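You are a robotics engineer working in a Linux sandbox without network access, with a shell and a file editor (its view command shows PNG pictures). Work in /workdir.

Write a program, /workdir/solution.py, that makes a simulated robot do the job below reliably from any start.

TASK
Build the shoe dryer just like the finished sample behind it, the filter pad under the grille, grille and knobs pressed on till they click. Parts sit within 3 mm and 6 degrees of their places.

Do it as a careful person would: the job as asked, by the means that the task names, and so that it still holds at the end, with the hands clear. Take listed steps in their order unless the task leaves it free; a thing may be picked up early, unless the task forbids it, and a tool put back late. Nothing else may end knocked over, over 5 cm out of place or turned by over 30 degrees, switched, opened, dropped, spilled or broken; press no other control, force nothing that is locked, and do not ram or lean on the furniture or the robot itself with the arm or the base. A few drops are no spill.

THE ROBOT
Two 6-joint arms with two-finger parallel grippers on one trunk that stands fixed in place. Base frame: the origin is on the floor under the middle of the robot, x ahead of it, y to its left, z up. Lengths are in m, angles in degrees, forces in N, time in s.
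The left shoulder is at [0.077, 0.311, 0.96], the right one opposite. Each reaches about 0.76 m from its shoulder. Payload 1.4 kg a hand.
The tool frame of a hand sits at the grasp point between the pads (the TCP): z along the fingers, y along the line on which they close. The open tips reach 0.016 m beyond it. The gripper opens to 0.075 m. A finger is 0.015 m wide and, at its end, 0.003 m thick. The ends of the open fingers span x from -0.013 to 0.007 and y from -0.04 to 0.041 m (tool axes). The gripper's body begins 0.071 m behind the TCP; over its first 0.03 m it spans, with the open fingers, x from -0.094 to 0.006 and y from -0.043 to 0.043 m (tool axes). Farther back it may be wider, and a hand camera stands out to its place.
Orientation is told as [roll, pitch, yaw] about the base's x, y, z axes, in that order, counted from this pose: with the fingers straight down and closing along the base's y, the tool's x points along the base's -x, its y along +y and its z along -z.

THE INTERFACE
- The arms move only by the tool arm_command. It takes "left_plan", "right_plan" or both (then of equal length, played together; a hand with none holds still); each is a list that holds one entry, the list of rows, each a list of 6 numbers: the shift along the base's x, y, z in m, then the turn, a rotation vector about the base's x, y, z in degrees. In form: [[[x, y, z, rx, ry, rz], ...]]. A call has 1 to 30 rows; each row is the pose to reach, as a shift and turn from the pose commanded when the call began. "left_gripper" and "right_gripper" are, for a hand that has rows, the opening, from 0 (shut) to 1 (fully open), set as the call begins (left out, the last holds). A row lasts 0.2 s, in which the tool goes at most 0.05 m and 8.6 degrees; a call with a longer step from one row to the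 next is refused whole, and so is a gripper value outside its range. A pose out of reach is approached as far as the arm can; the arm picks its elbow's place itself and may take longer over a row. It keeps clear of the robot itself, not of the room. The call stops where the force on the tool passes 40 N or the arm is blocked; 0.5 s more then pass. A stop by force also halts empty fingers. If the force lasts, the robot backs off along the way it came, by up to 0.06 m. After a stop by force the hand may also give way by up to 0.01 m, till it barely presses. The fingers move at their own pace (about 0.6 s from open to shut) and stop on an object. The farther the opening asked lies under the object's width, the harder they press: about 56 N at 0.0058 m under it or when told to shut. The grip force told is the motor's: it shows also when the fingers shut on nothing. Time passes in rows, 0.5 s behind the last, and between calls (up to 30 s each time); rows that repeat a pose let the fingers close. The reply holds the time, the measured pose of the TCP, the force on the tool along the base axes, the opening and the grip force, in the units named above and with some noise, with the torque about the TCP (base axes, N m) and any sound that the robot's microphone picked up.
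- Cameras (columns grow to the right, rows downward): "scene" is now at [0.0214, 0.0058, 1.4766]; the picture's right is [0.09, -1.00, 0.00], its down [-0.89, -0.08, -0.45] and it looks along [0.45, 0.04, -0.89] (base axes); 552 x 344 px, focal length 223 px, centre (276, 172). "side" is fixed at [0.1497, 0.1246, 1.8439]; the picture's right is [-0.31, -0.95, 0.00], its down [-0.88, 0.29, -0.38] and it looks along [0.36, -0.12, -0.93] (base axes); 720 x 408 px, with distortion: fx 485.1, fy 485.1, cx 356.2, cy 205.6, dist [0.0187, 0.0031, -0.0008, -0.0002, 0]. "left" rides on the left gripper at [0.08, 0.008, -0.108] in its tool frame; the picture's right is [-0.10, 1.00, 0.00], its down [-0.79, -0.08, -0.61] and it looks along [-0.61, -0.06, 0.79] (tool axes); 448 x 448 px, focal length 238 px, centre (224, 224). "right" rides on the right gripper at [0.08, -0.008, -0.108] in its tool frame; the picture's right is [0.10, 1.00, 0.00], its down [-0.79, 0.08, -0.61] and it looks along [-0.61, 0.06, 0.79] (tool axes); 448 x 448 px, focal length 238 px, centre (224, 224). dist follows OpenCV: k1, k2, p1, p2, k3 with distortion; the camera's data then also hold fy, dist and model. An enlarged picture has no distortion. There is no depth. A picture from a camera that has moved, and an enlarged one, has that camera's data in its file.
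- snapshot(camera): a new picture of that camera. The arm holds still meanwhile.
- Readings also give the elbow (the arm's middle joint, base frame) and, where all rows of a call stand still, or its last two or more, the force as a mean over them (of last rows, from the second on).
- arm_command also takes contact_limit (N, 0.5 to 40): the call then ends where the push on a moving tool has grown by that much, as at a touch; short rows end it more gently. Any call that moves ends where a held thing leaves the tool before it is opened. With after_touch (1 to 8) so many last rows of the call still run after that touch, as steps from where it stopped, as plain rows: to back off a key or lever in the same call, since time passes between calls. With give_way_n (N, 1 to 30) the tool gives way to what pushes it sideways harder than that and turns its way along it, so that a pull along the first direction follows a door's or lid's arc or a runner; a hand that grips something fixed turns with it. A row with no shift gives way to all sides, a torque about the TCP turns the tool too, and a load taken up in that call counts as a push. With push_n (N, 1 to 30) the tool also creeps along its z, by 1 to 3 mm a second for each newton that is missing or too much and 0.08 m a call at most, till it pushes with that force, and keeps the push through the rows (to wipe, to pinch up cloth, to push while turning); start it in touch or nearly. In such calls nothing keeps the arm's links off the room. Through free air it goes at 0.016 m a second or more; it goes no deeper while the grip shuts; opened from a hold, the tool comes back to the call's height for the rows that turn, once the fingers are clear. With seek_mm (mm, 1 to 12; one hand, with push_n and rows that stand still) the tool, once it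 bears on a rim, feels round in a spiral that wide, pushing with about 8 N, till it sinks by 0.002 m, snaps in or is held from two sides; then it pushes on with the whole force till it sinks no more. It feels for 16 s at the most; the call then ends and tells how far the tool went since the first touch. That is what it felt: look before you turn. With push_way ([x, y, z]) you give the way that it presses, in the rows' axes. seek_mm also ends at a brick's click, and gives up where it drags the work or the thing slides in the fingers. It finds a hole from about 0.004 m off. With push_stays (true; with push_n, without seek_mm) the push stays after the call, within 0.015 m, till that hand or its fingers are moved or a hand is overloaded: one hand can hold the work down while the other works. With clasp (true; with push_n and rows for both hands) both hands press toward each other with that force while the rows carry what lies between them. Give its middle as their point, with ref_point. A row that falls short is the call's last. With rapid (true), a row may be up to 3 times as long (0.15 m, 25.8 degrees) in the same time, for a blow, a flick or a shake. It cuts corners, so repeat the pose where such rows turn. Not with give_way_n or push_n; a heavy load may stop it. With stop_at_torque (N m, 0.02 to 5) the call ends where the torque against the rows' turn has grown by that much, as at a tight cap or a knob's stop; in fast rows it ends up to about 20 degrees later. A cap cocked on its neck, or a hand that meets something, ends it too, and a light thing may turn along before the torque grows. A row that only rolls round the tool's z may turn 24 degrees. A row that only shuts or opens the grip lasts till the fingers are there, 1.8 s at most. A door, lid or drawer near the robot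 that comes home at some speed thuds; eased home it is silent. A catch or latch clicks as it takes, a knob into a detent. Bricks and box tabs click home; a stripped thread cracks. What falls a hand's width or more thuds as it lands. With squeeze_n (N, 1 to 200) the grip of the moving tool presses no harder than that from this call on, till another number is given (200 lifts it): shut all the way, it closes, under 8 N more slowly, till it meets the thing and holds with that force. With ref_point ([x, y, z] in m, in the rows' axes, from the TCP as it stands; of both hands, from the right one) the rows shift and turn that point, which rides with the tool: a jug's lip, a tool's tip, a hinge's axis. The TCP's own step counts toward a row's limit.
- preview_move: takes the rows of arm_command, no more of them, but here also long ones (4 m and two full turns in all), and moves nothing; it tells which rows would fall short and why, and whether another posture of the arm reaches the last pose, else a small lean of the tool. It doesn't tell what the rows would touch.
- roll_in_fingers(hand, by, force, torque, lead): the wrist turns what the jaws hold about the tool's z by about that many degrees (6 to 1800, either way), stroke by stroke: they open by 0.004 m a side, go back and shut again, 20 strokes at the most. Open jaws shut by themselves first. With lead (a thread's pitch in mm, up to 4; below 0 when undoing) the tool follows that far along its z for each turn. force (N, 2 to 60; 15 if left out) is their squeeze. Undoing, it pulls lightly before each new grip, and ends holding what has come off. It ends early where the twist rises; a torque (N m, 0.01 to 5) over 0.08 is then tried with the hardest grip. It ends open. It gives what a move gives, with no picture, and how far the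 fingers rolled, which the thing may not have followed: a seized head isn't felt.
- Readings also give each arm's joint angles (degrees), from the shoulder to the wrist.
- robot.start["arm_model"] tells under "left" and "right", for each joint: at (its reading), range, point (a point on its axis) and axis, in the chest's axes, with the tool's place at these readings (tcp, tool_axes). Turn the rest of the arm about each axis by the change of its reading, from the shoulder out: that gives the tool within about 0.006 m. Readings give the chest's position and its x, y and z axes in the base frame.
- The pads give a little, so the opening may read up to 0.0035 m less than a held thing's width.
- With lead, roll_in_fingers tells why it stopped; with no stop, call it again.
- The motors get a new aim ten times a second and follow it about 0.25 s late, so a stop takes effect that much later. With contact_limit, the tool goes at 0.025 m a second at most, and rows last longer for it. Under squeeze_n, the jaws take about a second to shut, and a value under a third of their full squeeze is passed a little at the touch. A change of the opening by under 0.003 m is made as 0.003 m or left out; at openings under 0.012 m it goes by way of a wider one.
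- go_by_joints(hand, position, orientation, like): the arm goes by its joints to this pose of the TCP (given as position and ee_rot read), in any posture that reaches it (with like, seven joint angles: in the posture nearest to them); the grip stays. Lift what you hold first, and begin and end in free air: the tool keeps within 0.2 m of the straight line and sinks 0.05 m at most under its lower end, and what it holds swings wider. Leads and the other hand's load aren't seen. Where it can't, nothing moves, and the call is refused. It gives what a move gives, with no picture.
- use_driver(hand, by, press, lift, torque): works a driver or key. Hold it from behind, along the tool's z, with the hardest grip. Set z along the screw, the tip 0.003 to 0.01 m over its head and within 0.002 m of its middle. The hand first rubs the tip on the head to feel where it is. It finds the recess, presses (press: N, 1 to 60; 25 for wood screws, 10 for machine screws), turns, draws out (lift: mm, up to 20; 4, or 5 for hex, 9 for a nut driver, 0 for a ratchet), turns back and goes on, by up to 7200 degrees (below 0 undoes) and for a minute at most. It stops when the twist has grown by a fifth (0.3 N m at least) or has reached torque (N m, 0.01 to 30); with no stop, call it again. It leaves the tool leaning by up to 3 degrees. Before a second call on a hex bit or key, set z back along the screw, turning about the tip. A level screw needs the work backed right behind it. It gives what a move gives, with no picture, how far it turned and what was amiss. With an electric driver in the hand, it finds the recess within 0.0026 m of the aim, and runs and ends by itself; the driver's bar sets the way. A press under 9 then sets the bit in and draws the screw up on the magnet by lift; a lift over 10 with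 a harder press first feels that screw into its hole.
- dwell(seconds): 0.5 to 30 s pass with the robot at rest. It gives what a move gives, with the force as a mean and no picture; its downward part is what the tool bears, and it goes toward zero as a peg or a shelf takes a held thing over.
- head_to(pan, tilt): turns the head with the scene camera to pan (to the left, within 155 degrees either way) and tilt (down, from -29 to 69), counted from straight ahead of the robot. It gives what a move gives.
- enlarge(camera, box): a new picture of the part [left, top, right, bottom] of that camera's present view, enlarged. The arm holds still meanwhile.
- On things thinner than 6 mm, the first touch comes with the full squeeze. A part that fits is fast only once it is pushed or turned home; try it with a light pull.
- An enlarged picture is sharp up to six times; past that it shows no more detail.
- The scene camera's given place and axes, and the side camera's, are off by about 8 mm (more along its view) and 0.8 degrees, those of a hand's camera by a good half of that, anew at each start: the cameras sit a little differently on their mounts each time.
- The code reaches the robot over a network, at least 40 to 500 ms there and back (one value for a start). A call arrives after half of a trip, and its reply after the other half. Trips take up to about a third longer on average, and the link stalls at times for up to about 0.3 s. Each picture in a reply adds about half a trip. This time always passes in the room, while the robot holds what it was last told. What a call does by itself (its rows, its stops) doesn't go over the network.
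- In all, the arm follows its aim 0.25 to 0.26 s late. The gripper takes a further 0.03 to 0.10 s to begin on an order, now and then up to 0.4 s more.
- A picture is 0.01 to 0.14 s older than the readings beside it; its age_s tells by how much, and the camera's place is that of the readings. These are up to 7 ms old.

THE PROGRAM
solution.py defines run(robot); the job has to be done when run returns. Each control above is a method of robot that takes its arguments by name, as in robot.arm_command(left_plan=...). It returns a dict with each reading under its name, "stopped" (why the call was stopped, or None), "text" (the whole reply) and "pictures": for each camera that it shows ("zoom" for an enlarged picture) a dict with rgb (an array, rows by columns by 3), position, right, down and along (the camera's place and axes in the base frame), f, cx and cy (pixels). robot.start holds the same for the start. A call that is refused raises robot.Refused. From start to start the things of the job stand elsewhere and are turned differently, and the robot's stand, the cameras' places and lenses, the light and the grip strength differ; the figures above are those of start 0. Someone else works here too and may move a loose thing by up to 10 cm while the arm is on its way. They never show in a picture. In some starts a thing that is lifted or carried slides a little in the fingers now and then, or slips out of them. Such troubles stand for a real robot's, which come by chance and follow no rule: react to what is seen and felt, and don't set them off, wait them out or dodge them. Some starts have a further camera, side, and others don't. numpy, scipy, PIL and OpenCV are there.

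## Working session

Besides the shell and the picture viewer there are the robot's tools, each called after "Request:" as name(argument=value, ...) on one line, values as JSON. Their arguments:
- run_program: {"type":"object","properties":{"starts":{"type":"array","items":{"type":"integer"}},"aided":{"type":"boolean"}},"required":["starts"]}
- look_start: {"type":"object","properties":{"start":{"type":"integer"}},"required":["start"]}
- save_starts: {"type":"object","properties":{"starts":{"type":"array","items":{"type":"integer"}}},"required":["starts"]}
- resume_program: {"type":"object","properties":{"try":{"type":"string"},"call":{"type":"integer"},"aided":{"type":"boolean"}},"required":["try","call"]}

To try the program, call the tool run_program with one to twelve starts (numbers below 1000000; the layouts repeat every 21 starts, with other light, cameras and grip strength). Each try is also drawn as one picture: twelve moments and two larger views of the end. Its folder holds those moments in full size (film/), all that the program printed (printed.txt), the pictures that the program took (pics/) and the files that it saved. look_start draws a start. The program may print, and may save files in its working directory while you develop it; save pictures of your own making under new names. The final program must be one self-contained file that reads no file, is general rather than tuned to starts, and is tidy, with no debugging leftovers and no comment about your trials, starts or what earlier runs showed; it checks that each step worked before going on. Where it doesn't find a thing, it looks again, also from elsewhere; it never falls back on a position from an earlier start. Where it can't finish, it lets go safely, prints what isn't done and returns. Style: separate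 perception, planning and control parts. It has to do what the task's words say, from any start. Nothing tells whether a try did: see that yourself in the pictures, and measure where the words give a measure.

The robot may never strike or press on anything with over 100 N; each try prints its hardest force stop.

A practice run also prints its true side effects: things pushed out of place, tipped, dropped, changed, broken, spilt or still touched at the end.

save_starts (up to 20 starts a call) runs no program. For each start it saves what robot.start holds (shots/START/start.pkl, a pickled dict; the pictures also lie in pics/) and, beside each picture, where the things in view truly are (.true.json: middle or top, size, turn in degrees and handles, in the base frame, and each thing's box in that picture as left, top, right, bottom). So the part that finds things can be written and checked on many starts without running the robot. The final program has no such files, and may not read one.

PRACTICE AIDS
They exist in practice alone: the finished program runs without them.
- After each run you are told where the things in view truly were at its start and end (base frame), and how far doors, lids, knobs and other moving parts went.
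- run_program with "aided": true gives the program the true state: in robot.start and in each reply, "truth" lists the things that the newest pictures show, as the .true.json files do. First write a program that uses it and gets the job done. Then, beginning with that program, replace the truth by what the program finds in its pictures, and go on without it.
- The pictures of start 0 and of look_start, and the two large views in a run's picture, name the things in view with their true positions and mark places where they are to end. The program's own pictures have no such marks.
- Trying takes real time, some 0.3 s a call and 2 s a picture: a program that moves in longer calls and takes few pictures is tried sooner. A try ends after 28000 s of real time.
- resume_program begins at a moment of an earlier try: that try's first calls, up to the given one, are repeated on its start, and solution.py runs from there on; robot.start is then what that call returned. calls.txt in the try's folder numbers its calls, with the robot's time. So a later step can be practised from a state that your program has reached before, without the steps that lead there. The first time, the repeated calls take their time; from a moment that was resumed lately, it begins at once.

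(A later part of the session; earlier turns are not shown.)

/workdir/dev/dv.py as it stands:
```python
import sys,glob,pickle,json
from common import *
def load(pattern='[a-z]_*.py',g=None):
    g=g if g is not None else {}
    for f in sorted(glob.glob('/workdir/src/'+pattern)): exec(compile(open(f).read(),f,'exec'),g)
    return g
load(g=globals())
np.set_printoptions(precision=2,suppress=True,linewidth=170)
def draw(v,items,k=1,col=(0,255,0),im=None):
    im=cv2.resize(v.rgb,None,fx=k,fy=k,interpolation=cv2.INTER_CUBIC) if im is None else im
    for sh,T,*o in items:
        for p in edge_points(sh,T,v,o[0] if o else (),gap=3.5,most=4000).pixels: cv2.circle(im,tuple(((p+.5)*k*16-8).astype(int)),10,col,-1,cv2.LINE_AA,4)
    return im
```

```bash
cd /workdir; cat src/g_planning.py
```

```text
# ======================================================================================================
# Planning
# ======================================================================================================

PICK_GAP, RELEASE_GAP = 0.010, 0.004   # between each open finger and the part
LIFT = 0.03                            # height over the rim or the table from which a part is lowered
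TIGHT, ROOMY = 0.005, 0.016            # clearances that are just enough, and comfortable
MOVE_COST = 1.0
MOST_MOVES, MOST_FAILURES = 70, 10   # in all, and for each kind of part


class Obstacles:
    """Boxes round (shape, pose, trust) triples. A well known thing may be approached closer by its trust."""

    def __init__(self, things):
        self.boxes = [(T @ shift(*(solid.min(0) + solid.max(0)) / 2), np.ptp(solid, axis=0) / 2, trust)
                      for shape, T, trust in things for solid in shape.solids]

    @classmethod
    def of(cls, scene, without=(), more=(), seated=()):
        loose = scene.loose
        parts = [(part.kind.shape, part.T, 0 if part in loose else 0.003) for part in scene.parts if part not in without]
        rough = [(shape, T, -0.01) for shape, T in [*scene.sample, (TRUNK, np.eye(4)), *more]]
        parts += [(shape, T, 0.003) for shape, T in seated]
        return cls([(TABLE, scene.base, 0.004), (BASE, scene.base, 0.004), *parts, *rough])

    def gaps(self, spheres, far=0.06):
        """Clearance from each box (columns) of each set of spheres (rows), up to `far`."""
        middles = spheres[..., :3].mean(1)
        extents = (norm(spheres[..., :3] - middles[:, None]) + spheres[..., 3]).max(1)
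        gaps = np.full((len(spheres), len(self.boxes)), far)
        for k, (T, half, trust) in enumerate(self.boxes):
            into = inv(T)
            near = np.flatnonzero(norm(np.maximum(abs(apply(into, middles)) - half, 0)) < extents + far)
            beyond = abs(apply(into, spheres[near, :, :3].reshape(-1, 3))) - half
            distance = norm(np.maximum(beyond, 0)) + np.minimum(beyond.max(1), 0)
            gaps[near, k] = np.minimum((distance.reshape(spheres[near].shape[:2]) - spheres[near, :, 3]).min(1) + trust, far)
        return gaps


def opening_for(width, gap):
    return np.minimum(width + 2 * gap, FULL_OPENING)


def approach_of(tool):
    """The direction in which the tool comes to a part: halfway between downward and along the fingers."""
    return unit(tool[..., :3, 2] - UP)


def backed_off(kind, T, tool, share=1.0):
    """The tool, withdrawn from a part at T until the fingers are well clear of it."""
    way = -approach_of(tool)
    corners = apply(T, kind.shape.skin) - (tool @ shift(z=PINCH))[..., None, :3, 3]
    length = (corners * way[..., None, :]).sum(-1).max(-1) + 0.03
    out = tool.copy()
    out[..., :3, 3] += share * way * length[..., None]
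    return out


def grasp_costs(kind, places, models, obstacles, grasps, seating=False, useful=True):
    """How awkward it is for each arm to take or leave a part with each grasp: an array (place, arm, grasp)."""
    grasps, widths, own = grasps
    costs = np.full((len(places), len(models), len(grasps)), np.inf)
    tools = (shift(z=kind.drop * seating) @ places)[:, None] @ grasps
    p, g = np.nonzero((tools[..., 2, 2] < -np.cos(76 * DEG)) & (abs(tools[..., 2, 1]) < 0.35) & useful)
    slack = np.array([model.slack(model.joints(tools[p, g])) for model in models])
    p, g = p[slack.max(0) > 0], g[slack.max(0) > 0]
    lift = LIFT + (kind.entry - kind.drop) * seating
    press = 0.05 if kind.clicks and seating else 0.005
    keys = np.stack([tools[p, g], shift(z=lift) @ tools[p, g], backed_off(kind, places[p], tools[p, g]),
                     shift(z=-press) @ tools[p, g]])
    slack = np.array([model.slack(model.joints(keys)).min(0) for model in models])

    hand = hand_spheres(opening_for(widths[g], RELEASE_GAP if seating else PICK_GAP))
    gaps = obstacles.gaps(carried(keys[0], hand), ROOMY)
    keep = (slack.max(0) > DEG) & (gaps.min(1) > TIGHT)
    p, g, keys, slack, hand, gaps = p[keep], g[keep], keys[:, keep], slack[:, keep], hand[keep], gaps[keep]
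    for T in (keys[1], keys[2], backed_off(kind, places[p], keys[0], 0.5)):
        gaps = np.minimum(gaps, obstacles.gaps(carried(T, hand), ROOMY))
    palm = carried(grasps[g], hand_spheres(widths[g] + 0.03))
    gaps = np.c_[gaps, Obstacles([(kind.shape, np.eye(4), 0.003)]).gaps(palm, ROOMY)]
    crowding = ((1 - gaps / ROOMY) ** 2).sum(1) * 1.5
    tilt = np.arccos(-keys[0, :, 2, 2].clip(-1, 1))
    cost = crowding + (0.5 if seating else 0.2) * (tilt / (55 * DEG)) ** 3 + own[g] / 2
    for k, model in enumerate(models):
        fits = np.flatnonzero((slack[k] > DEG) & (gaps.min(1) > TIGHT))
        fits = fits[obstacles.gaps(model.link_spheres(model.joints(keys[0, fits])), ROOMY).min(1) > 2 * TIGHT]
        costs[p[fits], k, g[fits]] = cost[fits] + np.maximum(1 - slack[k, fits] / (22 * DEG), 0) ** 2
    return costs


def table_spots(scene):
    """Places on the table among those of the loose parts, since nothing else is known of the table's extent."""
    feet = apply(inv(scene.base), np.array([middle_of(part.kind.shape, part.T) for part in scene.parts]))
    hull = ConvexHull(np.vstack([feet[:, :2], rect(0.5, 0.3, 0)[:, :2]])).equations
    grid = np.mgrid[-0.6:0.6:0.02, -0.3:0.3:0.02].reshape(2, -1).T
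    behind = (grid[:, 1] > -0.02) & (abs(grid[:, 0]) < 0.2 + grid[:, 1])
    grid = grid[((grid @ hull[:, :2].T + hull[:, 2]).max(1) < 0.005) & ~behind]
    return apply(scene.base, np.c_[grid, np.full(len(grid), -BASE_HEIGHT * MM)])


def stages(scene, part, rests, avoid, most, every_turn=False):
    """Poses at free spots of the table where a part can be left for the time being."""
    spots = scene.spots if avoid is None else scene.spots[norm((scene.spots - avoid)[:, :2]) > 0.17]
    heights = np.array([shift(z=z) for z in (0.02, 0.07, 0.12)])
    room = Obstacles.of(scene, [part]).gaps(carried(heights, np.c_[spots, np.zeros(len(spots))]).swapaxes(0, 1), 0.12)
    room = room[:, 1:].min(1) - norm(part.kind.shape.high - part.kind.shape.middle) * 0.7
    chosen = []
    while len(chosen) < most and room.max(initial=0) > 0.025:
        chosen.append(spots[room.argmax()])
        room[norm(spots - chosen[-1]) < 0.07] = 0
    turns = rot(2, np.arange(0, 360 if every_turn or len(rests) > 1 else 360 / part.kind.turns, 15) * DEG)
    return np.array([shift(*spot) @ turn @ rest for spot in chosen for turn in turns for rest in rests]).reshape(-1, 4, 4)


@dataclass
class Move:
    """One arm takes a part and leaves it at `place`, which is in its seat or, without one, on the table."""
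    cost: float
    part: Part = None
    arm: int = 0
    grasp: np.ndarray = None
    width: float = 0.0
    place: np.ndarray = None
    seat: Seat = None
    skewed: bool = False


def reluctance(scene, kind, tools):
    """Extra cost of tool poses like those of moves that have failed."""
    cost = np.zeros(tools.shape[:-2])
    for failed in (T for other, *ends in scene.failures if other is kind for T in ends):
        alike = np.einsum("...ij,ij", tools[..., :3, :3], failed[:3, :3]) > 1 + 2 * np.cos(18 * DEG)
        cost += 0.5 * alike * (norm(tools[..., :3, 3] - failed[:3, 3]) < 0.015)
    return cost


def first_move(scene, models, part, seat, ignoring=(), avoid=None, skewed=False):
    """The first move of the cheapest series that takes a part to a seat or, without one, to a free spot."""
    kind, obstacles = part.kind, Obstacles.of(scene, [part, *ignoring])
    grasps = kind.skewed_grasps if skewed else kind.grasps
    start = grasp_costs(kind, part.T[None], models, obstacles, grasps)[0] + MOVE_COST
    start += reluctance(scene, kind, part.T @ grasps[0])
    places, to_go = np.empty((0, 4, 4)), np.empty((0,) + start.shape)
    if seat:
        places = scene.base @ seat.place @ kind.twins
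        to_go = grasp_costs(kind, places, models, obstacles, grasps, seating=True)
        to_go += reluctance(scene, kind, places[:, None] @ grasps[0])[:, None]
    if not np.isfinite(start).any() or (seat and not np.isfinite(to_go).any()):
        return Move(np.inf)
    seated = len(places)
    if not seat or (start + to_go).min() > start.min() + to_go.min() + MOVE_COST:
        upright = (part.T @ kind.twins)[:, 2, 2].max() > 0.9
        halts = stages(scene, part, kind.rests[:1] if upright else kind.rests, avoid, 16 if upright else 8)
        useful = np.isfinite(np.r_[start[None], to_go]).any((0, 1)) | (not upright)
        onward = halting = grasp_costs(kind, halts, models, obstacles, grasps, useful=useful)
        if seat:
            onward = np.full_like(halting, np.inf)
            for _ in range(3):
                held = np.concatenate([to_go, onward]).min(0)
                onward = halting + MOVE_COST + (halting + held).min((1, 2), keepdims=True)
        places, to_go = np.concatenate([places, halts]), np.concatenate([to_go, onward])
    total = start + to_go
    if not np.isfinite(total).any():
        return Move(np.inf)
    p, arm, g = np.unravel_index(total.argmin(), total.shape)
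    return Move(total.min(), part, arm, grasps[0][g], grasps[1][g], places[p], seat if p < seated else None, skewed)


def clearing_move(scene, models, part, seat=None, depth=2):
    """A move that takes something out of the way of a part's move."""
    for spot in [part.T[:3, 3]] + ([(scene.base @ seat.place)[:3, 3]] if seat else []):
        near = sorted((other for other in scene.loose if other is not part and norm(other.T[:3, 3] - spot) < 0.22),
                      key=lambda other: norm(other.T[:3, 3] - spot))
        if not (near and first_move(scene, models, part, seat, ignoring=near).part):
            continue
        for other in near:
            if first_move(scene, models, part, seat, ignoring=[o for o in near if o is not other]).part:
                near = [o for o in near if o is not other]
        for other in near:
            move = first_move(scene, models, other, None, avoid=spot)
            if not move.part and depth > 1:
                move = clearing_move(scene, models, other, depth=depth - 1)
            if move.part:
                return move
    return Move(np.inf)


def rescue_move(scene, models, move):
    """A move that fetches a part which the given move would wall in."""
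    now = Obstacles.of(scene, scene.loose)
    then = Obstacles.of(scene, scene.loose, seated=[(move.part.kind.shape, move.place)])
    for part in scene.loose:
        if part is not move.part and norm(part.T[:3, 3] - move.place[:3, 3]) < 0.3:
            before, after = (grasp_costs(part.kind, part.T[None], models, obstacles, part.kind.grasps).min()
                             for obstacles in (now, then))
            if after > before + 0.6:
                rescue = first_move(scene, models, part, None)
                rescue = rescue if rescue.part else clearing_move(scene, models, part)
                if rescue.part:
                    return rescue
    return Move(np.inf)


def next_move(scene, models):
    """The next move: seats are filled in their order, as far as the parts are known and can be got at."""
    for seat in scene.seats:
        parts = [part for part in scene.loose if part.kind is seat.kind and seat.ready]
        parts = parts if sum(kind is seat.kind for kind, *_ in scene.failures) < MOST_FAILURES else []
        moves = (first_move(scene, models, part, seat) for part in parts)
        move = min(moves, key=lambda move: move.cost, default=Move(np.inf))
        for part in parts:
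            move = move if move.part else clearing_move(scene, models, part, seat)
            if not move.part and not first_move(scene, models, part, None).part:
                move = first_move(scene, models, part, None, skewed=True)
        if move.seat:
            rescue = rescue_move(scene, models, move)
            return rescue if rescue.part else move
        if move.part:
            return move
    return None


def parked(model, outward=75, lean=-5):
    """Joint angles of an arm that is folded up and swung aside."""
    return np.array([np.clip(model.ahead / DEG + model.side * outward, -140, 140), lean, -5 - lean, 80, 0, 0]) * DEG


def hidden_by_arm(model, q, points, eye):
    things = model.things(q, FULL_OPENING)
    return np.any([hidden(apply(inv(T), points), (inv(T) @ eye)[:3, 3], shape) for shape, T in things], axis=0)


def out_of_sight(model, points, eye, swings=(75, 95)):
    """The parked pose in which an arm hides the fewest of the points from the eye."""
    poses = [parked(model, outward, lean) for lean in (-5, 15, 30) for outward in swings]
    return min(poses, key=lambda q: hidden_by_arm(model, q, points, eye).sum())


def viewpoints(model, target, obstacles, most):
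    """Joint angles, as varied as can be, from which the hand's camera sees a point from a safe distance."""
    x, y = target[:2] - shoulder_of(model.side)[:2, 3]
    for distances in ((0.24, 0.3), (0.38, 0.46)):
        cameras = [shift(*target) @ rot(2, np.arctan2(y, x) + around * DEG) @ rot(1, np.pi - slant * DEG) @ shift(z=-distance)
                   @ rot(2, (90 + roll) * DEG) @ rot(0, -12 * DEG)
                   for around in range(-60, 61, 20) for slant in (25, 40, 55) for distance in distances for roll in (-35, 0, 35)]
        q = model.joints_at(np.array(cameras))
        q = q[model.slack(q) > 12 * DEG]
        spheres = np.concatenate([carried(model.tool(q), hand_spheres(FULL_OPENING)), model.link_spheres(q)], -2)
        q = q[obstacles.gaps(spheres).min(1) > 0.05]
        if len(q) >= most:
            break
    chosen = [q[norm(q - q.mean(0)).argmin()]] if len(q) else []
    while 0 < len(chosen) < min(most, len(q)):
        chosen.append(q[norm(q[:, None] - chosen).min(1).argmax()])
    return chosen


def levelled(kind, T, level):
    """The nearest pose to T in which a part rests on a level top."""
    ups = np.array([(rest @ twin)[2, :3] for rest in kind.rests for twin in kind.twins]) @ T[:3, :3].T
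    T = moved(T, np.r_[0, 0, 0, turn_between(ups[ups[:, 2].argmax()], UP)])
    return shift(z=level - apply(T, kind.shape.points)[:, 2].min()) @ T


def squared(hold, grasp, skewed):
    """A part's pose in the tool's frame once the closing fingers have centred it and turned it square to them."""
    if skewed:
        return hold
    pinch = hold @ grasp @ shift(z=PINCH)
    centred = moved(pinch, np.r_[0, -pinch[1, 3], 0, turn_between(pinch[:3, 1], (0, 1, 0))])
    return centred @ inv(pinch) @ hold


def resting_place(scene, model, kind, hold, width, tool):
    """The easiest place on the table to leave a part that is held in this way."""
    places = stages(scene, Part(kind, tool @ hold), kind.rests, None, 16, every_turn=True)
    grasp = (inv(hold)[None], np.array([width]), np.zeros(1))
    costs = grasp_costs(kind, places, [model], Obstacles.of(scene), grasp).ravel()
    costs += norm(places[:, :3, 3] - tool[:3, 3]) + 2 * (places[:, 2, 2] < 0.9)
    return places[costs.argmin()] if np.isfinite(costs).any() else None


def laden(kind, hold, opening):
    """Spheres of a hand with a part in it."""
    skin = apply(hold, kind.shape.skin)
    return np.vstack([hand_spheres(opening), np.c_[skin, np.zeros(len(skin))]])


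def way_length(model, a, b):
    tools = model.tool(np.linspace(a, b, 5))
    return norm(np.diff(tools[..., :3, 3], axis=0)).sum(0) + 0.1 * abs(a - b).max(-1)


def route(model, start, goal, body, obstacles, margins=(0.03, 0.018, 0.009, 0.002)):
    """Joint angles to pass through from start to goal. `body` is spheres in the tool's frame."""
    ends = np.array([start, goal])
    raised = [shift(z=up) @ model.tool(ends) @ shift(z=-back) for up in (0, 0.04, 0.09, 0.16) for back in (0, 0.05, 0.11)]
    folded = [[q[0], lean * DEG, elbow * DEG, 50 * DEG, q[4] * keep, q[5] * keep]
              for q in ends for lean, elbow in ((0, 0), (25, -35)) for keep in (0, 1)]
    vias = np.vstack([model.joints(np.concatenate(raised[1:])), folded])
    nodes = np.vstack([ends, vias[model.slack(vias) > 0]])

    def clearance(q):
        spheres = np.concatenate([carried(model.tool(q), body), model.link_spheres(q)], -2)
        return obstacles.gaps(spheres).min(1)

    at_ends, tips = clearance(ends), model.tool(ends)[:, :3, 3]
    lengths = way_length(model, *np.broadcast_arrays(nodes[:, None], nodes[None]))
    for margin in margins:
        weights, checked = lengths + 0.02, set()
        while True:
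            _, before = dijkstra(weights, indices=0, return_predecessors=True)
            if before[1] < 0:
                break
            path = [1]
            while path[0] != 0:
                path.insert(0, before[path[0]])
            for a, b in set(zip(path, path[1:])) - checked:
                q = np.linspace(nodes[a], nodes[b], int(lengths[a, b] / 0.008) + 2)
                away = norm(model.tool(q)[:, None, :3, 3] - tips)
                if (clearance(q) < np.minimum(margin, (at_ends - 0.001 + 8 * margin * away).min(1))).any():
                    weights[a, b] = np.inf
                    break
                checked.add((a, b))
            else:
                return nodes[path]
    return None
```

```bash
cd /workdir; cat src/h_control.py
```

```text
# ======================================================================================================
# Control
# ======================================================================================================


class Setback(Exception):
    """A step didn't work out. The builder looks at the table anew and goes on from there."""


class Arm:
    """Moves one arm to true poses."""

    LIMITS = np.array([[-147, -87, -72, -88, -88, -118], [147, 117, 84, 88, 88, 118]]) * DEG

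    def __init__(self, link, hand, model):
        self.link, self.hand, self.model = link, hand, model
        self.command = link.tool(hand)   # as it would be read
        self.lags, self.clicked = [], False

    @property
    def q(self):
        return solve(self.model.side, self.command)

    @property
    def aim(self):
        return self.model.tool(self.q)

    @property
    def tool(self):
        return self.model.tool(self.link.joints(self.hand))

    @property
    def opening(self):
        return self.link.opening(self.hand)

    @property
    def push(self):
        return self.link.reply[self.hand + "_ft_force"][2]

    def efforts(self, qs, pace, degrees):
        """How many rows each step between joint angles takes, at a pace and a turn per row."""
        tools = chain(self.model.side, qs)[-1]
        turns = Rotation.from_matrix(tools[1:, :3, :3] @ tools[:-1, :3, :3].swapaxes(1, 2)).magnitude()
        return np.maximum(norm(np.diff(tools[:, :3, 3], axis=0)) / pace, turns / (degrees * DEG)) + 1e-9

    def send(self, qs, **options):
        qs = np.vstack([self.q, np.clip(qs, *self.LIMITS)])
        counts = np.ceil(self.efforts(qs, 0.042, 7.5)).astype(int)
        qs = np.vstack([np.linspace(a, b, count + 1)[1:] for a, b, count in zip(qs, qs[1:], counts)])
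        for poses in np.split(chain(self.model.side, qs)[-1], range(30, len(qs), 30)):
            rows = [(difference(self.command, T) / spread(1000, 1)).tolist() for T in poses]
            try:
                reply = self.link.call("arm_command", **{self.hand + "_plan": [rows]}, **options)
            except self.link.robot.Refused as refusal:
                raise Setback(f"a move was refused ({refusal})") from refusal
            self.command = poses[-1]
            self.clicked |= bool(re.search(r"heard:.*(snap|click)", reply["text"]))
            if reply["stopped"]:
                self.command = self.link.tool(self.hand)
                raise Setback(f"the {self.hand} arm was stopped ({reply['stopped']})")

    def follow(self, path, pace):
        """Goes through joint angles, easing in and out, by at most `pace` a row."""
        path, rows, self.lags = np.vstack([self.q, path]), [], []
        for start, end in zip(path, path[1:]):
            effort = np.r_[0, np.cumsum(self.efforts(np.linspace(start, end, 40), pace, 6.5))]
            steps = np.r_[0.5, np.ones(int(effort[-1])), 0.5, 0.2]
            marks = np.cumsum(steps) / steps.sum() * effort[-1]
            rows.append(start + np.interp(marks, effort, np.linspace(0, 1, 40))[:, None] * (end - start))
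        self.send(np.vstack(rows + [path[-1]] * 2))

    def line(self, start, end, pace):
        step = difference(start, end)
        count = int(max(norm(step[:3]) / pace, norm(step[3:]) / (3 * DEG))) + 1
        return self.model.joints(np.array([moved(start, step * min(k / count, 1)) for k in range(1, count + 2)]))

    def glide(self, T, pace=0.008):
        """Goes to a true pose in a straight line."""
        self.send(self.line(self.aim, T, pace))

    def come_to(self, T, way, tolerance):
        """Comes to a true pose along the direction `way`, till the readings are within a tolerance in x, y and z.

        Sticking joints don't follow small corrections, so each attempt makes the same run-up, and allows for the mean
        lag of the earlier ones. The very first stops short, as the lag isn't known yet.
        """
        for attempt in range(6):
            aim = moved(T, np.mean(self.lags[-4:], axis=0)) if self.lags else shift(*-0.006 * way) @ T
            start = shift(*-0.018 * way) @ aim
            self.send(np.vstack([self.line(self.aim, start, 0.01), self.line(start, aim, 0.005)]))
            self.lags.append(difference(self.tool, aim))
            if (abs(difference(self.tool, T)[:3]) < np.multiply(tolerance, 1 + max(attempt - 2, 0) / 3)).all():
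                return

    def open(self, width):
        self.send([self.q] * 2, **{self.hand + "_gripper": float(min(width / FULL_OPENING, 1))})

    def shut(self, squeeze):
        self.send([self.q] * 6, squeeze_n=squeeze, **{self.hand + "_gripper": 0.0})


@dataclass
class Load:
    """A part in a hand."""
    arm: Arm
    kind: Kind
    hold: np.ndarray     # its pose in the tool's frame
    width: float
    origin: np.ndarray   # where it was taken from

    @property
    def held(self):
        return self.arm.opening > 0.6 * self.width - 0.002

    def check(self):
        if not self.held:
            raise Setback(f"the {self.kind.name} has left the fingers")


def attempt(step, *arguments):
    """Tells whether a step went through."""
    try:
        step(*arguments)
    except Setback as setback:
        print(f"Setback: {setback}.")
        return False
    return True


class Builder:
    def __init__(self, robot):
        self.link = Link(robot)
        self.eyes = Eyes(self.link)
        self.arms = {hand: Arm(self.link, hand, model) for hand, model in self.eyes.models.items()}
        self.rests = {hand: parked(model) for hand, model in self.eyes.models.items()}
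        self.working, self.load = [], None

    @property
    def scene(self):
        return self.eyes.scene

    # ---- getting about

    def obstacles(self, arm):
        other = [thing for hand in SIDES if hand != arm.hand for thing in self.eyes.arm_things(hand)]
        return Obstacles.of(self.scene, more=other)

    def travel(self, arm, q):
        if abs(q - arm.q).max() < 1.5 * DEG:
            return
        load = self.load if self.load and self.load.arm is arm else None
        body = laden(load.kind, load.hold, arm.opening) if load else hand_spheres(arm.opening)
        path = route(arm.model, arm.q, q, body, self.obstacles(arm)) if self.scene else [arm.q, q]
        if path is None:
            raise Setback("there is no clear way for the arm")
        arm.follow(path[1:], 0.028 if load else 0.038)
        if load:
            load.check()

    def back_off(self, arm):
        if self.load and self.load.arm is arm and self.load.held:
            arm.glide(shift(z=LIFT) @ arm.aim)
        elif abs(self.rests[arm.hand] - arm.q).max() > 1.5 * DEG:
            arm.open(arm.opening + 0.008)
            arm.glide(shift(*-0.045 * approach_of(arm.aim)) @ arm.aim)

    def put_away(self):
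        load = self.load
        if load and load.held:
            place = resting_place(self.scene, load.arm.model, load.kind, load.hold, load.width, load.arm.tool)
            self.put_down(load.origin if place is None else place)
        self.load = None
        for hand, arm in self.arms.items():
            self.travel(arm, self.rests[hand])

    def park(self, troubled=False):
        """Gets both hands empty and out of the way, from whatever state they are in."""
        for _ in range(4):
            for arm in self.arms.values() if troubled else ():
                attempt(self.back_off, arm)
            troubled = not attempt(self.put_away)
            if not troubled:
                return
        raise Setback("the arms can't get clear")

    # ---- getting to know the table

    def prepare(self):
        self.park()
        pan, tilt = self.link.reply["head pan, tilt"]
        for turn in (0, 10, -10, 35, -35, 70, -70):
            if turn:
                self.eyes.aim_head(pan + turn, tilt)
            if self.eyes.discover():
                break
        else:
            raise Setback("the base and its sample aren't in sight")
        for hand, arm in self.arms.items():
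            self.rests[hand] = out_of_sight(arm.model, self.scene.work_points, self.eyes.head_pose)
        self.park()
        self.eyes.survey()
        self.park(not attempt(self.look_past_arms))
        for arm in self.arms.values():
            self.park(not attempt(self.calibrate, arm))
            if len(arm.model.sightings) >= 3:
                self.working.append(arm)
        self.park(not attempt(self.look_by_hand))
        self.scene.spots = table_spots(self.scene)

    def calibrate(self, arm):
        for q in viewpoints(arm.model, self.scene.base[:3, 3], self.obstacles(arm), 11):
            if len(arm.model.sightings) < 7:
                self.travel(arm, q)
                self.eyes.calibrate(arm.hand)

    def look_past_arms(self):
        """Looks for missing parts where the parked arms hide the table."""
        points, eye = self.scene.work_points, self.eyes.head_pose
        for hand, arm in self.arms.items():
            behind = points[hidden_by_arm(arm.model, arm.q, points, eye)]
            if self.scene.missing() and len(behind):
                self.travel(arm, out_of_sight(arm.model, behind, eye, swings=(95, 40, 0, -30)))
                self.eyes.survey()
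                self.travel(arm, self.rests[hand])

    def look_by_hand(self):
        """Looks for missing parts with the hands' cameras."""
        for x, y in itertools.product((0, -0.2, 0.2, -0.4, 0.4), (0.12, -0.1)):
            target = apply(self.scene.base, np.array([[x, y, -0.04]]))[0]
            for arm in sorted(self.working, key=lambda arm: norm(shoulder_of(arm.model.side)[:3, 3] - target))[:1]:
                for q in viewpoints(arm.model, target, self.obstacles(arm), 2):
                    if self.scene.missing():
                        self.travel(arm, q)
                        self.eyes.search_by_hand(arm.hand)
                self.travel(arm, self.rests[arm.hand])

    # ---- handling one part

    def confirm(self, arm, part, reach):
        """Updates a part's pose from the hand's camera. Tells whether it was seen."""
        T = self.eyes.part_on_table(arm.hand, part, reach)
        if T is not None:
            before, part.T = part.T, T
            if not is_near(T, before, 0.012, 20):
                raise Setback(f"the {part.kind.name} stands otherwise than planned")
        return T is not None

    def reach_for(self, arm, move):
        """Brings the open fingers round a part."""
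        part, opening = move.part, opening_for(move.width, PICK_GAP)
        arm.open(opening)
        self.travel(arm, arm.model.joints(backed_off(part.kind, part.T, part.T @ move.grasp)))
        if not self.confirm(arm, part, 0.015):
            part.unseen += 1
            if part.unseen == 1:
                raise Setback(f"the {part.kind.name} isn't where it was")

        # With little room beside the fingers, they are lined up just over the part first.
        gap = (opening - move.width) / 2
        tight = gap < 0.005
        over, way = (shift(z=0.013), -np.array(UP)) if tight else (np.eye(4), approach_of(part.T @ move.grasp))
        for count in range(5):
            arm.come_to(over @ part.T @ move.grasp, way, [min(gap / 4, 0.0015)] * 2 + [0.0018])
            self.confirm(arm, part, 0.004)
            error = difference(arm.tool, over @ part.T @ move.grasp)
            if (abs(error[:3] @ arm.tool[:3, :3]) < np.array([0.003, gap / 2.5, 0.003]) * (1 + count / 5)).all():
                break
        else:
            raise Setback(f"the fingers don't get round the {part.kind.name}")
        if tight:
            arm.glide(inv(over) @ arm.aim, 0.004)

    def pick(self, arm, move):
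        part, kind, scene = move.part, move.part.kind, self.scene
        self.reach_for(arm, move)
        hold = squared(inv(arm.tool) @ part.T, move.grasp, move.skewed)
        arm.shut(kind.squeeze)
        least = 0.4 * move.width if move.skewed else move.width - 0.006
        if not least < arm.opening < move.width + 0.004:
            if arm.opening < 0.005 and part.unseen:
                scene.remove(part)
                scene.phantoms.append((kind.shape, part.T))
            arm.open(opening_for(move.width, PICK_GAP))
            raise Setback(f"the {kind.name} isn't in the fingers as planned")
        scene.remove(part)
        self.load = load = Load(arm, kind, hold, arm.opening, part.T)
        arm.glide(shift(z=LIFT + scene.sunk(part)) @ arm.aim)
        self.check_hold(range(-45, 46, 9) if move.skewed else (0,))

    def check_hold(self, turns=(0,)):
        load = self.load
        load.check()
        hold = self.eyes.hold_of(load.arm.hand, load.kind, load.hold, turns)
        if hold is not None:
            load.hold = hold

    def put_down(self, place):
        """Stands the load about as at `place`."""
        load, arm, kind = self.load, self.load.arm, self.load.kind
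        level = apply(place, kind.shape.points)[:, 2].min()
        self.travel(arm, arm.model.joints(shift(z=LIFT) @ place @ inv(load.hold)))
        self.check_hold()
        T = levelled(kind, arm.tool @ load.hold, level)
        arm.come_to(shift(z=0.003) @ T @ inv(load.hold), -np.array(UP), [0.004, 0.004, 0.009])
        arm.glide(shift(z=T[2, 3] - (arm.tool @ load.hold)[2, 3] - 0.006) @ arm.aim, 0.004)
        self.release(levelled(kind, arm.tool @ load.hold, level), PICK_GAP)

    def release(self, T, gap):
        load, arm = self.load, self.load.arm
        part = Part(load.kind, T)
        self.scene.parts.append(part)
        self.load = None
        arm.open(opening_for(load.width + 0.001, gap))
        arm.glide(backed_off(load.kind, T, arm.aim))
        return part

    def sight(self, seat, learn=False):
        """The load's pose and the pose that it is to have in the seat."""
        load = self.load
        load.check()
        seen = self.eyes.at_seat(load.arm.hand, seat, hold=load.hold, learn=learn)
        if seen is None:
            raise Setback(f"the {load.kind.name} can't be made out in the fingers")
        T, goal, load.hold = seen
        return T, goal

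    def line_up(self, seat, offset, learn):
        """Brings the load just over its seat's rim, till the cameras find it in line. Returns its height."""
        arm, kind = self.load.arm, self.load.kind
        over = shift(*offset, kind.entry + 0.004)
        T, goal = self.sight(seat, learn)
        for count in range(5):
            error = difference(T, over @ goal)
            error[5] *= kind.turns <= 2
            aim = moved(T, error) @ inv(T) @ arm.tool
            if arm.model.slack(arm.model.joints(aim)) < -3 * DEG:
                break
            arm.come_to(aim, -np.array(UP), [0.0005, 0.0005, 0.002])
            T, goal = self.sight(seat)
            off = difference(over @ goal, T)
            in_line = norm(off[:2]) < (0.8 + 0.25 * count) * MM and abs(off[2]) < 0.003
            if in_line and is_near(T, goal, np.inf, 1.5 + 0.5 * count, kind.turns > 2):
                return T[2, 3] - goal[2, 3]
        raise Setback(f"the {kind.name} can't be lined up with its seat")

    def lower(self, height):
        """Lowers the load into its seat and presses as hard as it takes. Tells whether it may have gone home."""
        arm, kind = self.load.arm, self.load.kind
        top, start, way = arm.aim, arm.tool[2, 3], height - kind.drop
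        arm.clicked = False
        if kind.drop:
            arm.glide(shift(z=-way - 0.002) @ top, 0.004)
            return start - arm.tool[2, 3] > way - 0.004
        for beyond in np.arange(0.008, 0.14, 0.012):
            stopped = not attempt(arm.glide, shift(z=-way - beyond) @ top, 0.004)
            left = way - (start - arm.tool[2, 3])
            stuck_on_rim = left > kind.entry - 0.003 > 0 and beyond > 0.015
            done = arm.clicked if kind.clicks else left < 0.0015
            if done or stopped or stuck_on_rim or arm.push > (33 if kind.clicks else 16):
                break
        arm.glide(shift(z=arm.tool[2, 3] - start - 0.005) @ top, 0.015)
        return arm.clicked if kind.clicks else not stuck_on_rim

    def insert(self, seat, place):
        load, arm, kind = self.load, self.load.arm, self.load.kind
        self.travel(arm, arm.model.joints(shift(z=kind.entry + LIFT - kind.drop) @ place @ inv(load.hold)))
        for count, offset in enumerate(np.array([(0, 0), (0, 0), (1, 0), (-1, 0), (0, 1), (0, -1)]) * 1.2 * MM):
            height = self.line_up(seat, offset, learn=count == 0)
            hover = arm.aim
            if self.lower(height):
                seen = None if kind.clicks else self.eyes.at_seat(arm.hand, seat, hold=load.hold)
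                if seen is None or is_near(shift(z=-kind.drop) @ seen[0], seen[1], 0.003 + kind.drop / 3, 6):
                    break
            arm.glide(shift(z=0.015) @ hover)
        else:
            raise Setback(f"the {kind.name} doesn't go home")
        part = self.release(self.scene.home(seat, arm.tool @ load.hold), RELEASE_GAP)
        seen = self.eyes.at_seat(arm.hand, seat, part=part)
        if seen is None and not kind.clicks:
            self.scene.remove(part)
            raise Setback(f"the {kind.name} isn't seen in its seat")
        if not (kind.clicks or is_seated(kind, *seen[:2])):
            part.T = seen[0]
            raise Setback(f"the {kind.name} doesn't sit right")
        seat.part = part

    def carry_out(self, move):
        self.pick(self.working[move.arm], move)
        if move.seat:
            self.insert(move.seat, move.place)
        else:
            self.put_down(levelled(move.part.kind, move.place @ move.grasp @ self.load.hold, self.scene.level))

    # ---- the whole job

    def build(self):
        self.prepare()
        scene, idle = self.scene, 0
        for _ in range(MOST_MOVES):
            if not scene.open_seats or not self.working or idle == 2:
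                return
            move, missing = next_move(scene, [arm.model for arm in self.working]), len(scene.missing())
            idle = 0 if move else idle + 1
            if move and not attempt(self.carry_out, move):
                scene.failures.append((move.part.kind, move.part.T @ move.grasp, move.place @ move.grasp))
                self.park(troubled=True)
            self.park()
            self.eyes.survey()
            if not move or len(scene.missing()) > missing:
                self.park(not (attempt(self.look_past_arms) and attempt(self.look_by_hand)))

    def finish(self, troubled):
        """Lets go of what is still held, takes the hands away and tells what isn't done."""
        if not attempt(self.park, troubled) and self.load:
            attempt(self.load.arm.open, self.load.width + 2 * PICK_GAP)
        if not self.scene:
            print("Not done: nothing is assembled.")
        elif self.scene.open_seats:
            print("Not done: " + ", ".join(seat.kind.name for seat in self.scene.open_seats) + ".")
        else:
            print("The shoe dryer is built.")


def run(robot):
    builder, built = Builder(robot), False
    try:
        built = attempt(builder.build)
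    except (robot.Refused, ValueError) as problem:
        print(f"Stopping: {problem}.")
    finally:
        builder.finish(troubled=not built)
```

```bash
cd /workdir; cat dev/debug.py; cat dev/t21.py; cat dev/rec.py
```

```text
# ---------------------------------------------------------------- development only
import time as _time, pickle as _pickle, traceback as _tb
np.set_printoptions(precision=1, suppress=True, linewidth=200)
_S = dict(truth=None, n=0, calls=0, b=None, t0=_time.time(), pics=[])
def _e(A, B): return difference(A, B) / spread(1, 1)
def _p(*a):
    with open('log.txt', 'a') as f: _print(re.sub(' +', ' ', ' '.join(map(str, (f"[{_S['calls']}]", *a)))).replace('[ ', '[').replace(' ]', ']'), file=f)
_print = print
def print(*a, **k): _print(f"[{_S['calls']}]", *a, **k); _p('>>', *a)
def _wrap(owner, name):
    def deco(f):
        g = globals(); old = g[name] if owner is None else getattr(owner, name)
        new = lambda *a, **k: f(old, *a, **k)
        g.__setitem__(name, new) if owner is None else setattr(owner, name, new)
    return deco
def _draw(v, items, others=(), text='', size=448):
    k = size / v.rgb.shape[0]; im = cv2.resize(v.rgb, None, fx=k, fy=k, interpolation=cv2.INTER_AREA)
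    for (sh, T), col in zip(items, ((0, 255, 0), (255, 0, 255), (0, 255, 255))):
        for p in edge_points(sh, T, v, [o for o in others if o[0] is not sh or not np.allclose(o[1], T, atol=.02)], gap=5 / k, most=3000).pixels:
            cv2.circle(im, tuple(((p + .5) * k * 16 - 8).astype(int)), 12, col, -1, cv2.LINE_AA, 4)
    cv2.putText(im, text, (3, 14), 0, .5, (255, 255, 0)); return im
def _save(tag, ims):
    cv2.imwrite(f"d{_S['calls']:04d}_{tag}.jpg", np.hstack(ims)[..., ::-1], [cv2.IMWRITE_JPEG_QUALITY, 88])
def _rec(tag, kind, T, views, others):
    names = {id(v): k for k, v in globals().items() if isinstance(v, Shape)} | {id(v.shape): k + '.shape' for k, v in globals().items() if isinstance(v, Kind)} | {id(v): f'FINGERS[{k}]' for k, v in FINGERS.items()} | {id(v): f'LINKS[{k}]' for k, v in enumerate(LINKS)}
    _pickle.dump(dict(tag=tag, kind=kind.name, T=T, views=[(cv2.imencode('.jpg', v.rgb, [cv2.IMWRITE_JPEG_QUALITY, 97])[1], v.f, v.centre, v.T) for v in views], others=[(names[id(s)], X) for s, X in others], truth=_S['truth'], W=_S.get('W'), hold=_S['b'].load and _S['b'].load.hold), open(f"r{_S['calls']:04d}.pkl", 'wb'))
def _true(kind, T):
    ts = [t for t in _S['truth'] or () if t['name'] == kind.name]
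    if not ts: return ''
    c = middle_of(kind.shape, T); W = _S.get('W', np.eye(4)); c = apply(W, c[None])[0]
    t = min(ts, key=lambda t: norm(np.array(t['centre']) - c))
    return f"e{(c - t['centre']) * 1000} t{t['tilt']}"
@_wrap(Link, 'call')
def _(old, self, control, **k):
    _S['calls'] += 1; r = old(self, control, **k)
    if r.get('truth'): _S['truth'] = r['truth']
    if control == 'arm_command':
        h = [l for l in r['text'].split('\n') if 'heard' in l]
        if h or r['stopped']: _p('   !!', h, r['stopped'])
    return r
@_wrap(Eyes, 'discover')
def _(old, self):
    r = old(self)
    if r:
        B = self.scene.base; _p('base', B[:3, 3] * 1000, np.arctan2(B[1, 0], B[0, 0]) / DEG, [(s.kind.name[:5], round(s.place[0, 3] * 1000), round(s.place[0, 0])) for s in self.scene.seats[2:]], self.head.gains * 100)
    else: _p('discover failed')
    return r
@_wrap(Eyes, 'search')
def _(old, self, view, robot):
    before = list(self.scene.parts); miss = self.scene.missing(); old(self, view, robot)
    new = [p for p in self.scene.parts if p not in before]
    if miss:
        _p('search: missing', len(miss), 'found', [(p.kind.name, (p.T[:3, 3] * 1000).round().tolist(), round(p.T[2, 2], 1)) for p in new] if len(new) < 4 else len(new), 'still', [k.name for k in self.scene.missing()])
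        im = view.rgb.copy()
        for p in self.scene.parts:
            for x in edge_points(p.kind.shape, p.T, view, gap=4).pixels: cv2.circle(im, tuple(x.round().astype(int)), 0, (0, 255, 0) if p in new else (255, 0, 255))
        _save('search', [im]); _pickle.dump((view.rgb, view.f, view.centre, view.T, self.scene.base, [(p.kind.name, p.T) for p in before], [k.name for k in miss]), open(f"s{_S['calls']:04d}.pkl", 'wb'))
    if 'W' not in _S and _S['truth'] and len(self.scene.parts) > 8:
        A = np.array([middle_of(p.kind.shape, p.T) for p in self.scene.parts]); ts = _S['b'].link.robot.start['truth'] + _S['truth']
        Bm = np.array([min((t['centre'] for t in ts if t['name'] == p.kind.name), key=lambda c: norm(c - a), default=a) for p, a in zip(self.scene.parts, A)])
        x = least_squares(lambda x: (apply(twist(np.r_[x[:3], 0, 0, x[3]]), A) - Bm).ravel() * 1000, np.zeros(4), loss='soft_l1').x
        W = twist(np.r_[x[:3], 0, 0, x[3]]); B = W @ self.scene.base
        Bt = shift(*B[:2, 3].round(2), .79) @ rot(2, round(np.arctan2(B[1, 0], B[0, 0]) / DEG / 15) * 15 * DEG)
        _p('true base?', B[:3, 3] * 1000, _e(B, Bt)); _S['W'] = Bt @ inv(self.scene.base) if norm(_e(B, Bt)[:2]) < 2.5 else W
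@_wrap(Builder, 'calibrate')
def _(old, self, arm):
    r = old(self, arm); m = arm.model
    if m.sightings: _p('calib', arm.hand, len(m.sightings), 'res', (np.array([untwist(a @ m.camera(q) @ s) for q, a, s, w in m.sightings]) / spread(1, 1)).std(0), m.errors / np.r_[[DEG] * 9, spread(1, 1), spread(1, 1)], self.eyes.cameras[arm.hand].gains * 100)
    return r
@_wrap(None, 'locate')
def _(old, kind, poses, view, reach, sigma, others=(), *a, **k):
    r = old(kind, poses, view, reach, sigma, others, *a, **k); _S['loc'] = (r, view, others); return r
@_wrap(Eyes, 'calibrate')
def _(old, self, hand):
    r = old(self, hand); f, v, o = _S['loc']
    if not r: _p('  calib view failed', f.fit and (f.fit.quality, f.fit.count)); _save('calib', [_draw(v, [(BASE, f.T), (BASE, self.scene.base)], o)])
    return r
@_wrap(Eyes, 'part_on_table')
def _(old, self, hand, part, reach):
    r = old(self, hand, part, reach); f, v, o = _S['loc']
    _p(f'   look {f.score:.2f}', 'moved', _e(part.T, f.T), _true(part.kind, f.T), 'tool err', _e(_S['b'].arms[hand].tool, f.T @ _S['move'].grasp) if reach < .01 else '')
    _rec('look', part.kind, part.T, [v], o); _save('look', [_draw(v, [(part.kind.shape, f.T)], o, f'{f.score:.2f}')]); return r
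@_wrap(None, 'best_fit')
def _(old, kind, guesses, cov, views, others, slack):
    r = old(kind, guesses, cov, views, others, slack); _S.setdefault('bf', []).append((r, views, others)); return r
def _last(kind, T, tag):
    L = _S.pop('bf'); f, views, o = next((x for x in L if T is not None and np.allclose(x[0].T, T)), L[0])
    _rec(tag, kind, T if T is not None else f.T, views, o)
    _save(tag, [_draw(v, [(kind.shape, f.T), (BASE, _S['b'].scene.base)], o + [(kind.shape, f.T)], f'{f.score:.2f}') for v in views])
    return '/'.join(f'{x[0].score:.2f}' for x in L)
@_wrap(Eyes, 'hold_of')
def _(old, self, hand, kind, hold, *a):
    r = old(self, hand, kind, hold, *a); pin = inv(hold) @ shift(z=PINCH)
    _p('   hold', _last(kind, None, 'hold'), r is not None and _e(hold @ pin, r @ pin), 'w', self.link.opening(hand)); return r
@_wrap(Eyes, 'at_seat')
def _(old, self, hand, seat, hold=None, part=None, learn=False):
    kind = seat.kind; r = old(self, hand, seat, hold, part, learn); sc = _last(kind, r and r[0], 'seat')
    pin = inv(hold) @ shift(z=PINCH) if hold is not None else None
    _p('   seat' if hold is not None else '   left', sc, r and _e(r[1], r[0]), 'dhold', r and hold is not None and _e(hold @ pin, r[2] @ pin)[[0, 1, 2, 4]], r and _true(kind, r[0])); return r
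@_wrap(Builder, 'lower')
def _(old, self, height):
    arm = self.load.arm; T0 = arm.tool; g = arm.glide; log = []
    def glide(T, *a):
        g(T, *a); log.append(f"{(T0[2, 3] - T[2, 3]) * 1000:.0f}:{(T0[2, 3] - arm.tool[2, 3]) * 1000:.1f}/{arm.push:.0f}N")
    arm.glide = glide
    try: r = old(self, height)
    finally: del arm.glide
    _p(f'   lower {height * 1000:.1f}', *log, r, _e(T0, arm.tool)[:2]); return r
@_wrap(Builder, 'carry_out')
def _(old, self, m):
    _S['move'] = m; tl = lambda T: round(np.degrees(np.arccos(-T[2, 2])) * (1 if T[2, 0] <= 0 else -1))
    _p(f"== {m.part.kind.name} {self.working[m.arm].hand} {'seat' if m.seat else 'table'}{' skewed' * m.skewed} cost {m.cost:.1f} w {m.width * 1000:.0f} tilt {tl(m.part.T @ m.grasp)}>{tl(m.place @ m.grasp)} from {m.part.T[:3, 3] * 1000} to {m.place[:3, 3] * 1000} t={self.link.reply['t']:.0f} real={_time.time() - _S['t0']:.0f}")
    return old(self, m)
@_wrap(Builder, 'build')
def _(old, self):
    _S['b'] = self
    try: return old(self)
    except Setback: raise
    except Exception: _p(_tb.format_exc()); print('CRASH', _tb.format_exc()[-500:])
    finally: print(f"end t={self.link.reply['t']:.0f} real={_time.time() - _S['t0']:.0f}")
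from rec import *
def tips(opening): return Shape(smooth=[apply(shift(y=side*opening/2),solid)/MM for side in FINGERS for solid in FINGERS[side].solids[:NS]])
def lens(h):
    s=1 if h=='left' else -1; z=unit(np.array([-.61,-.06*s,.79])); x=np.array([-.1*s,1,0]); x=unit(x-z*(x@z)); return pose(np.c_[x,np.cross(z,x),z],[.08,.008*s,-.108])
for NS in (1,2):
 for run in ('016','019'):
  P=pics(run)
  for h in SIDES:
    fs=[f for c,f in P.items() if f.endswith(h+'.png')][:7]; out=[]; V=[]
    for f in fs:
        j=json.load(open(f[:-3]+'json')); v=View(common.load(f),j['f'],(j['cx']-.5,j['cy']-.5),lens(h)); V.append(v)
        F=fit_shape(tips(.075),np.eye(4),spread(5,.3),[v],reaches=(12,9,6,4,3,2,1.5)); out.append(np.r_[(inv(lens(h))[:3,:3]@F.T[:3,3])*1000,F.quality])
    F=fit_shape(tips(.075),np.eye(4),spread(5,.3),V,reaches=(12,9,6,4,3,2,1.5)); out=np.array(out)
    print(NS,run,h,'median',np.median(out,0),'sd',out.std(0),'joint',(inv(lens(h))[:3,:3]@F.T[:3,3])*1000,round(F.quality,2))
from dv import *
import common,time
KINDS={k.name:k for k in list(globals().values()) if isinstance(k,Kind)}
def rec(f):
    r=pickle.load(open(f,'rb')); r['kind']=KINDS[r['kind']]; r['name']=f.split('/')[-2][:3]+'_'+f.split('/')[-2].split('start')[1]+':'+f[-8:-4]
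    r['views']=[View(cv2.imdecode(a,1),b,c,d) for a,b,c,d in r['views']]; r['others']=[(eval(s),X) for s,X in r['others']]; return r
def recs(run): return sorted(glob.glob(f'/workdir/runs/{run}*/r*.pkl'))
```

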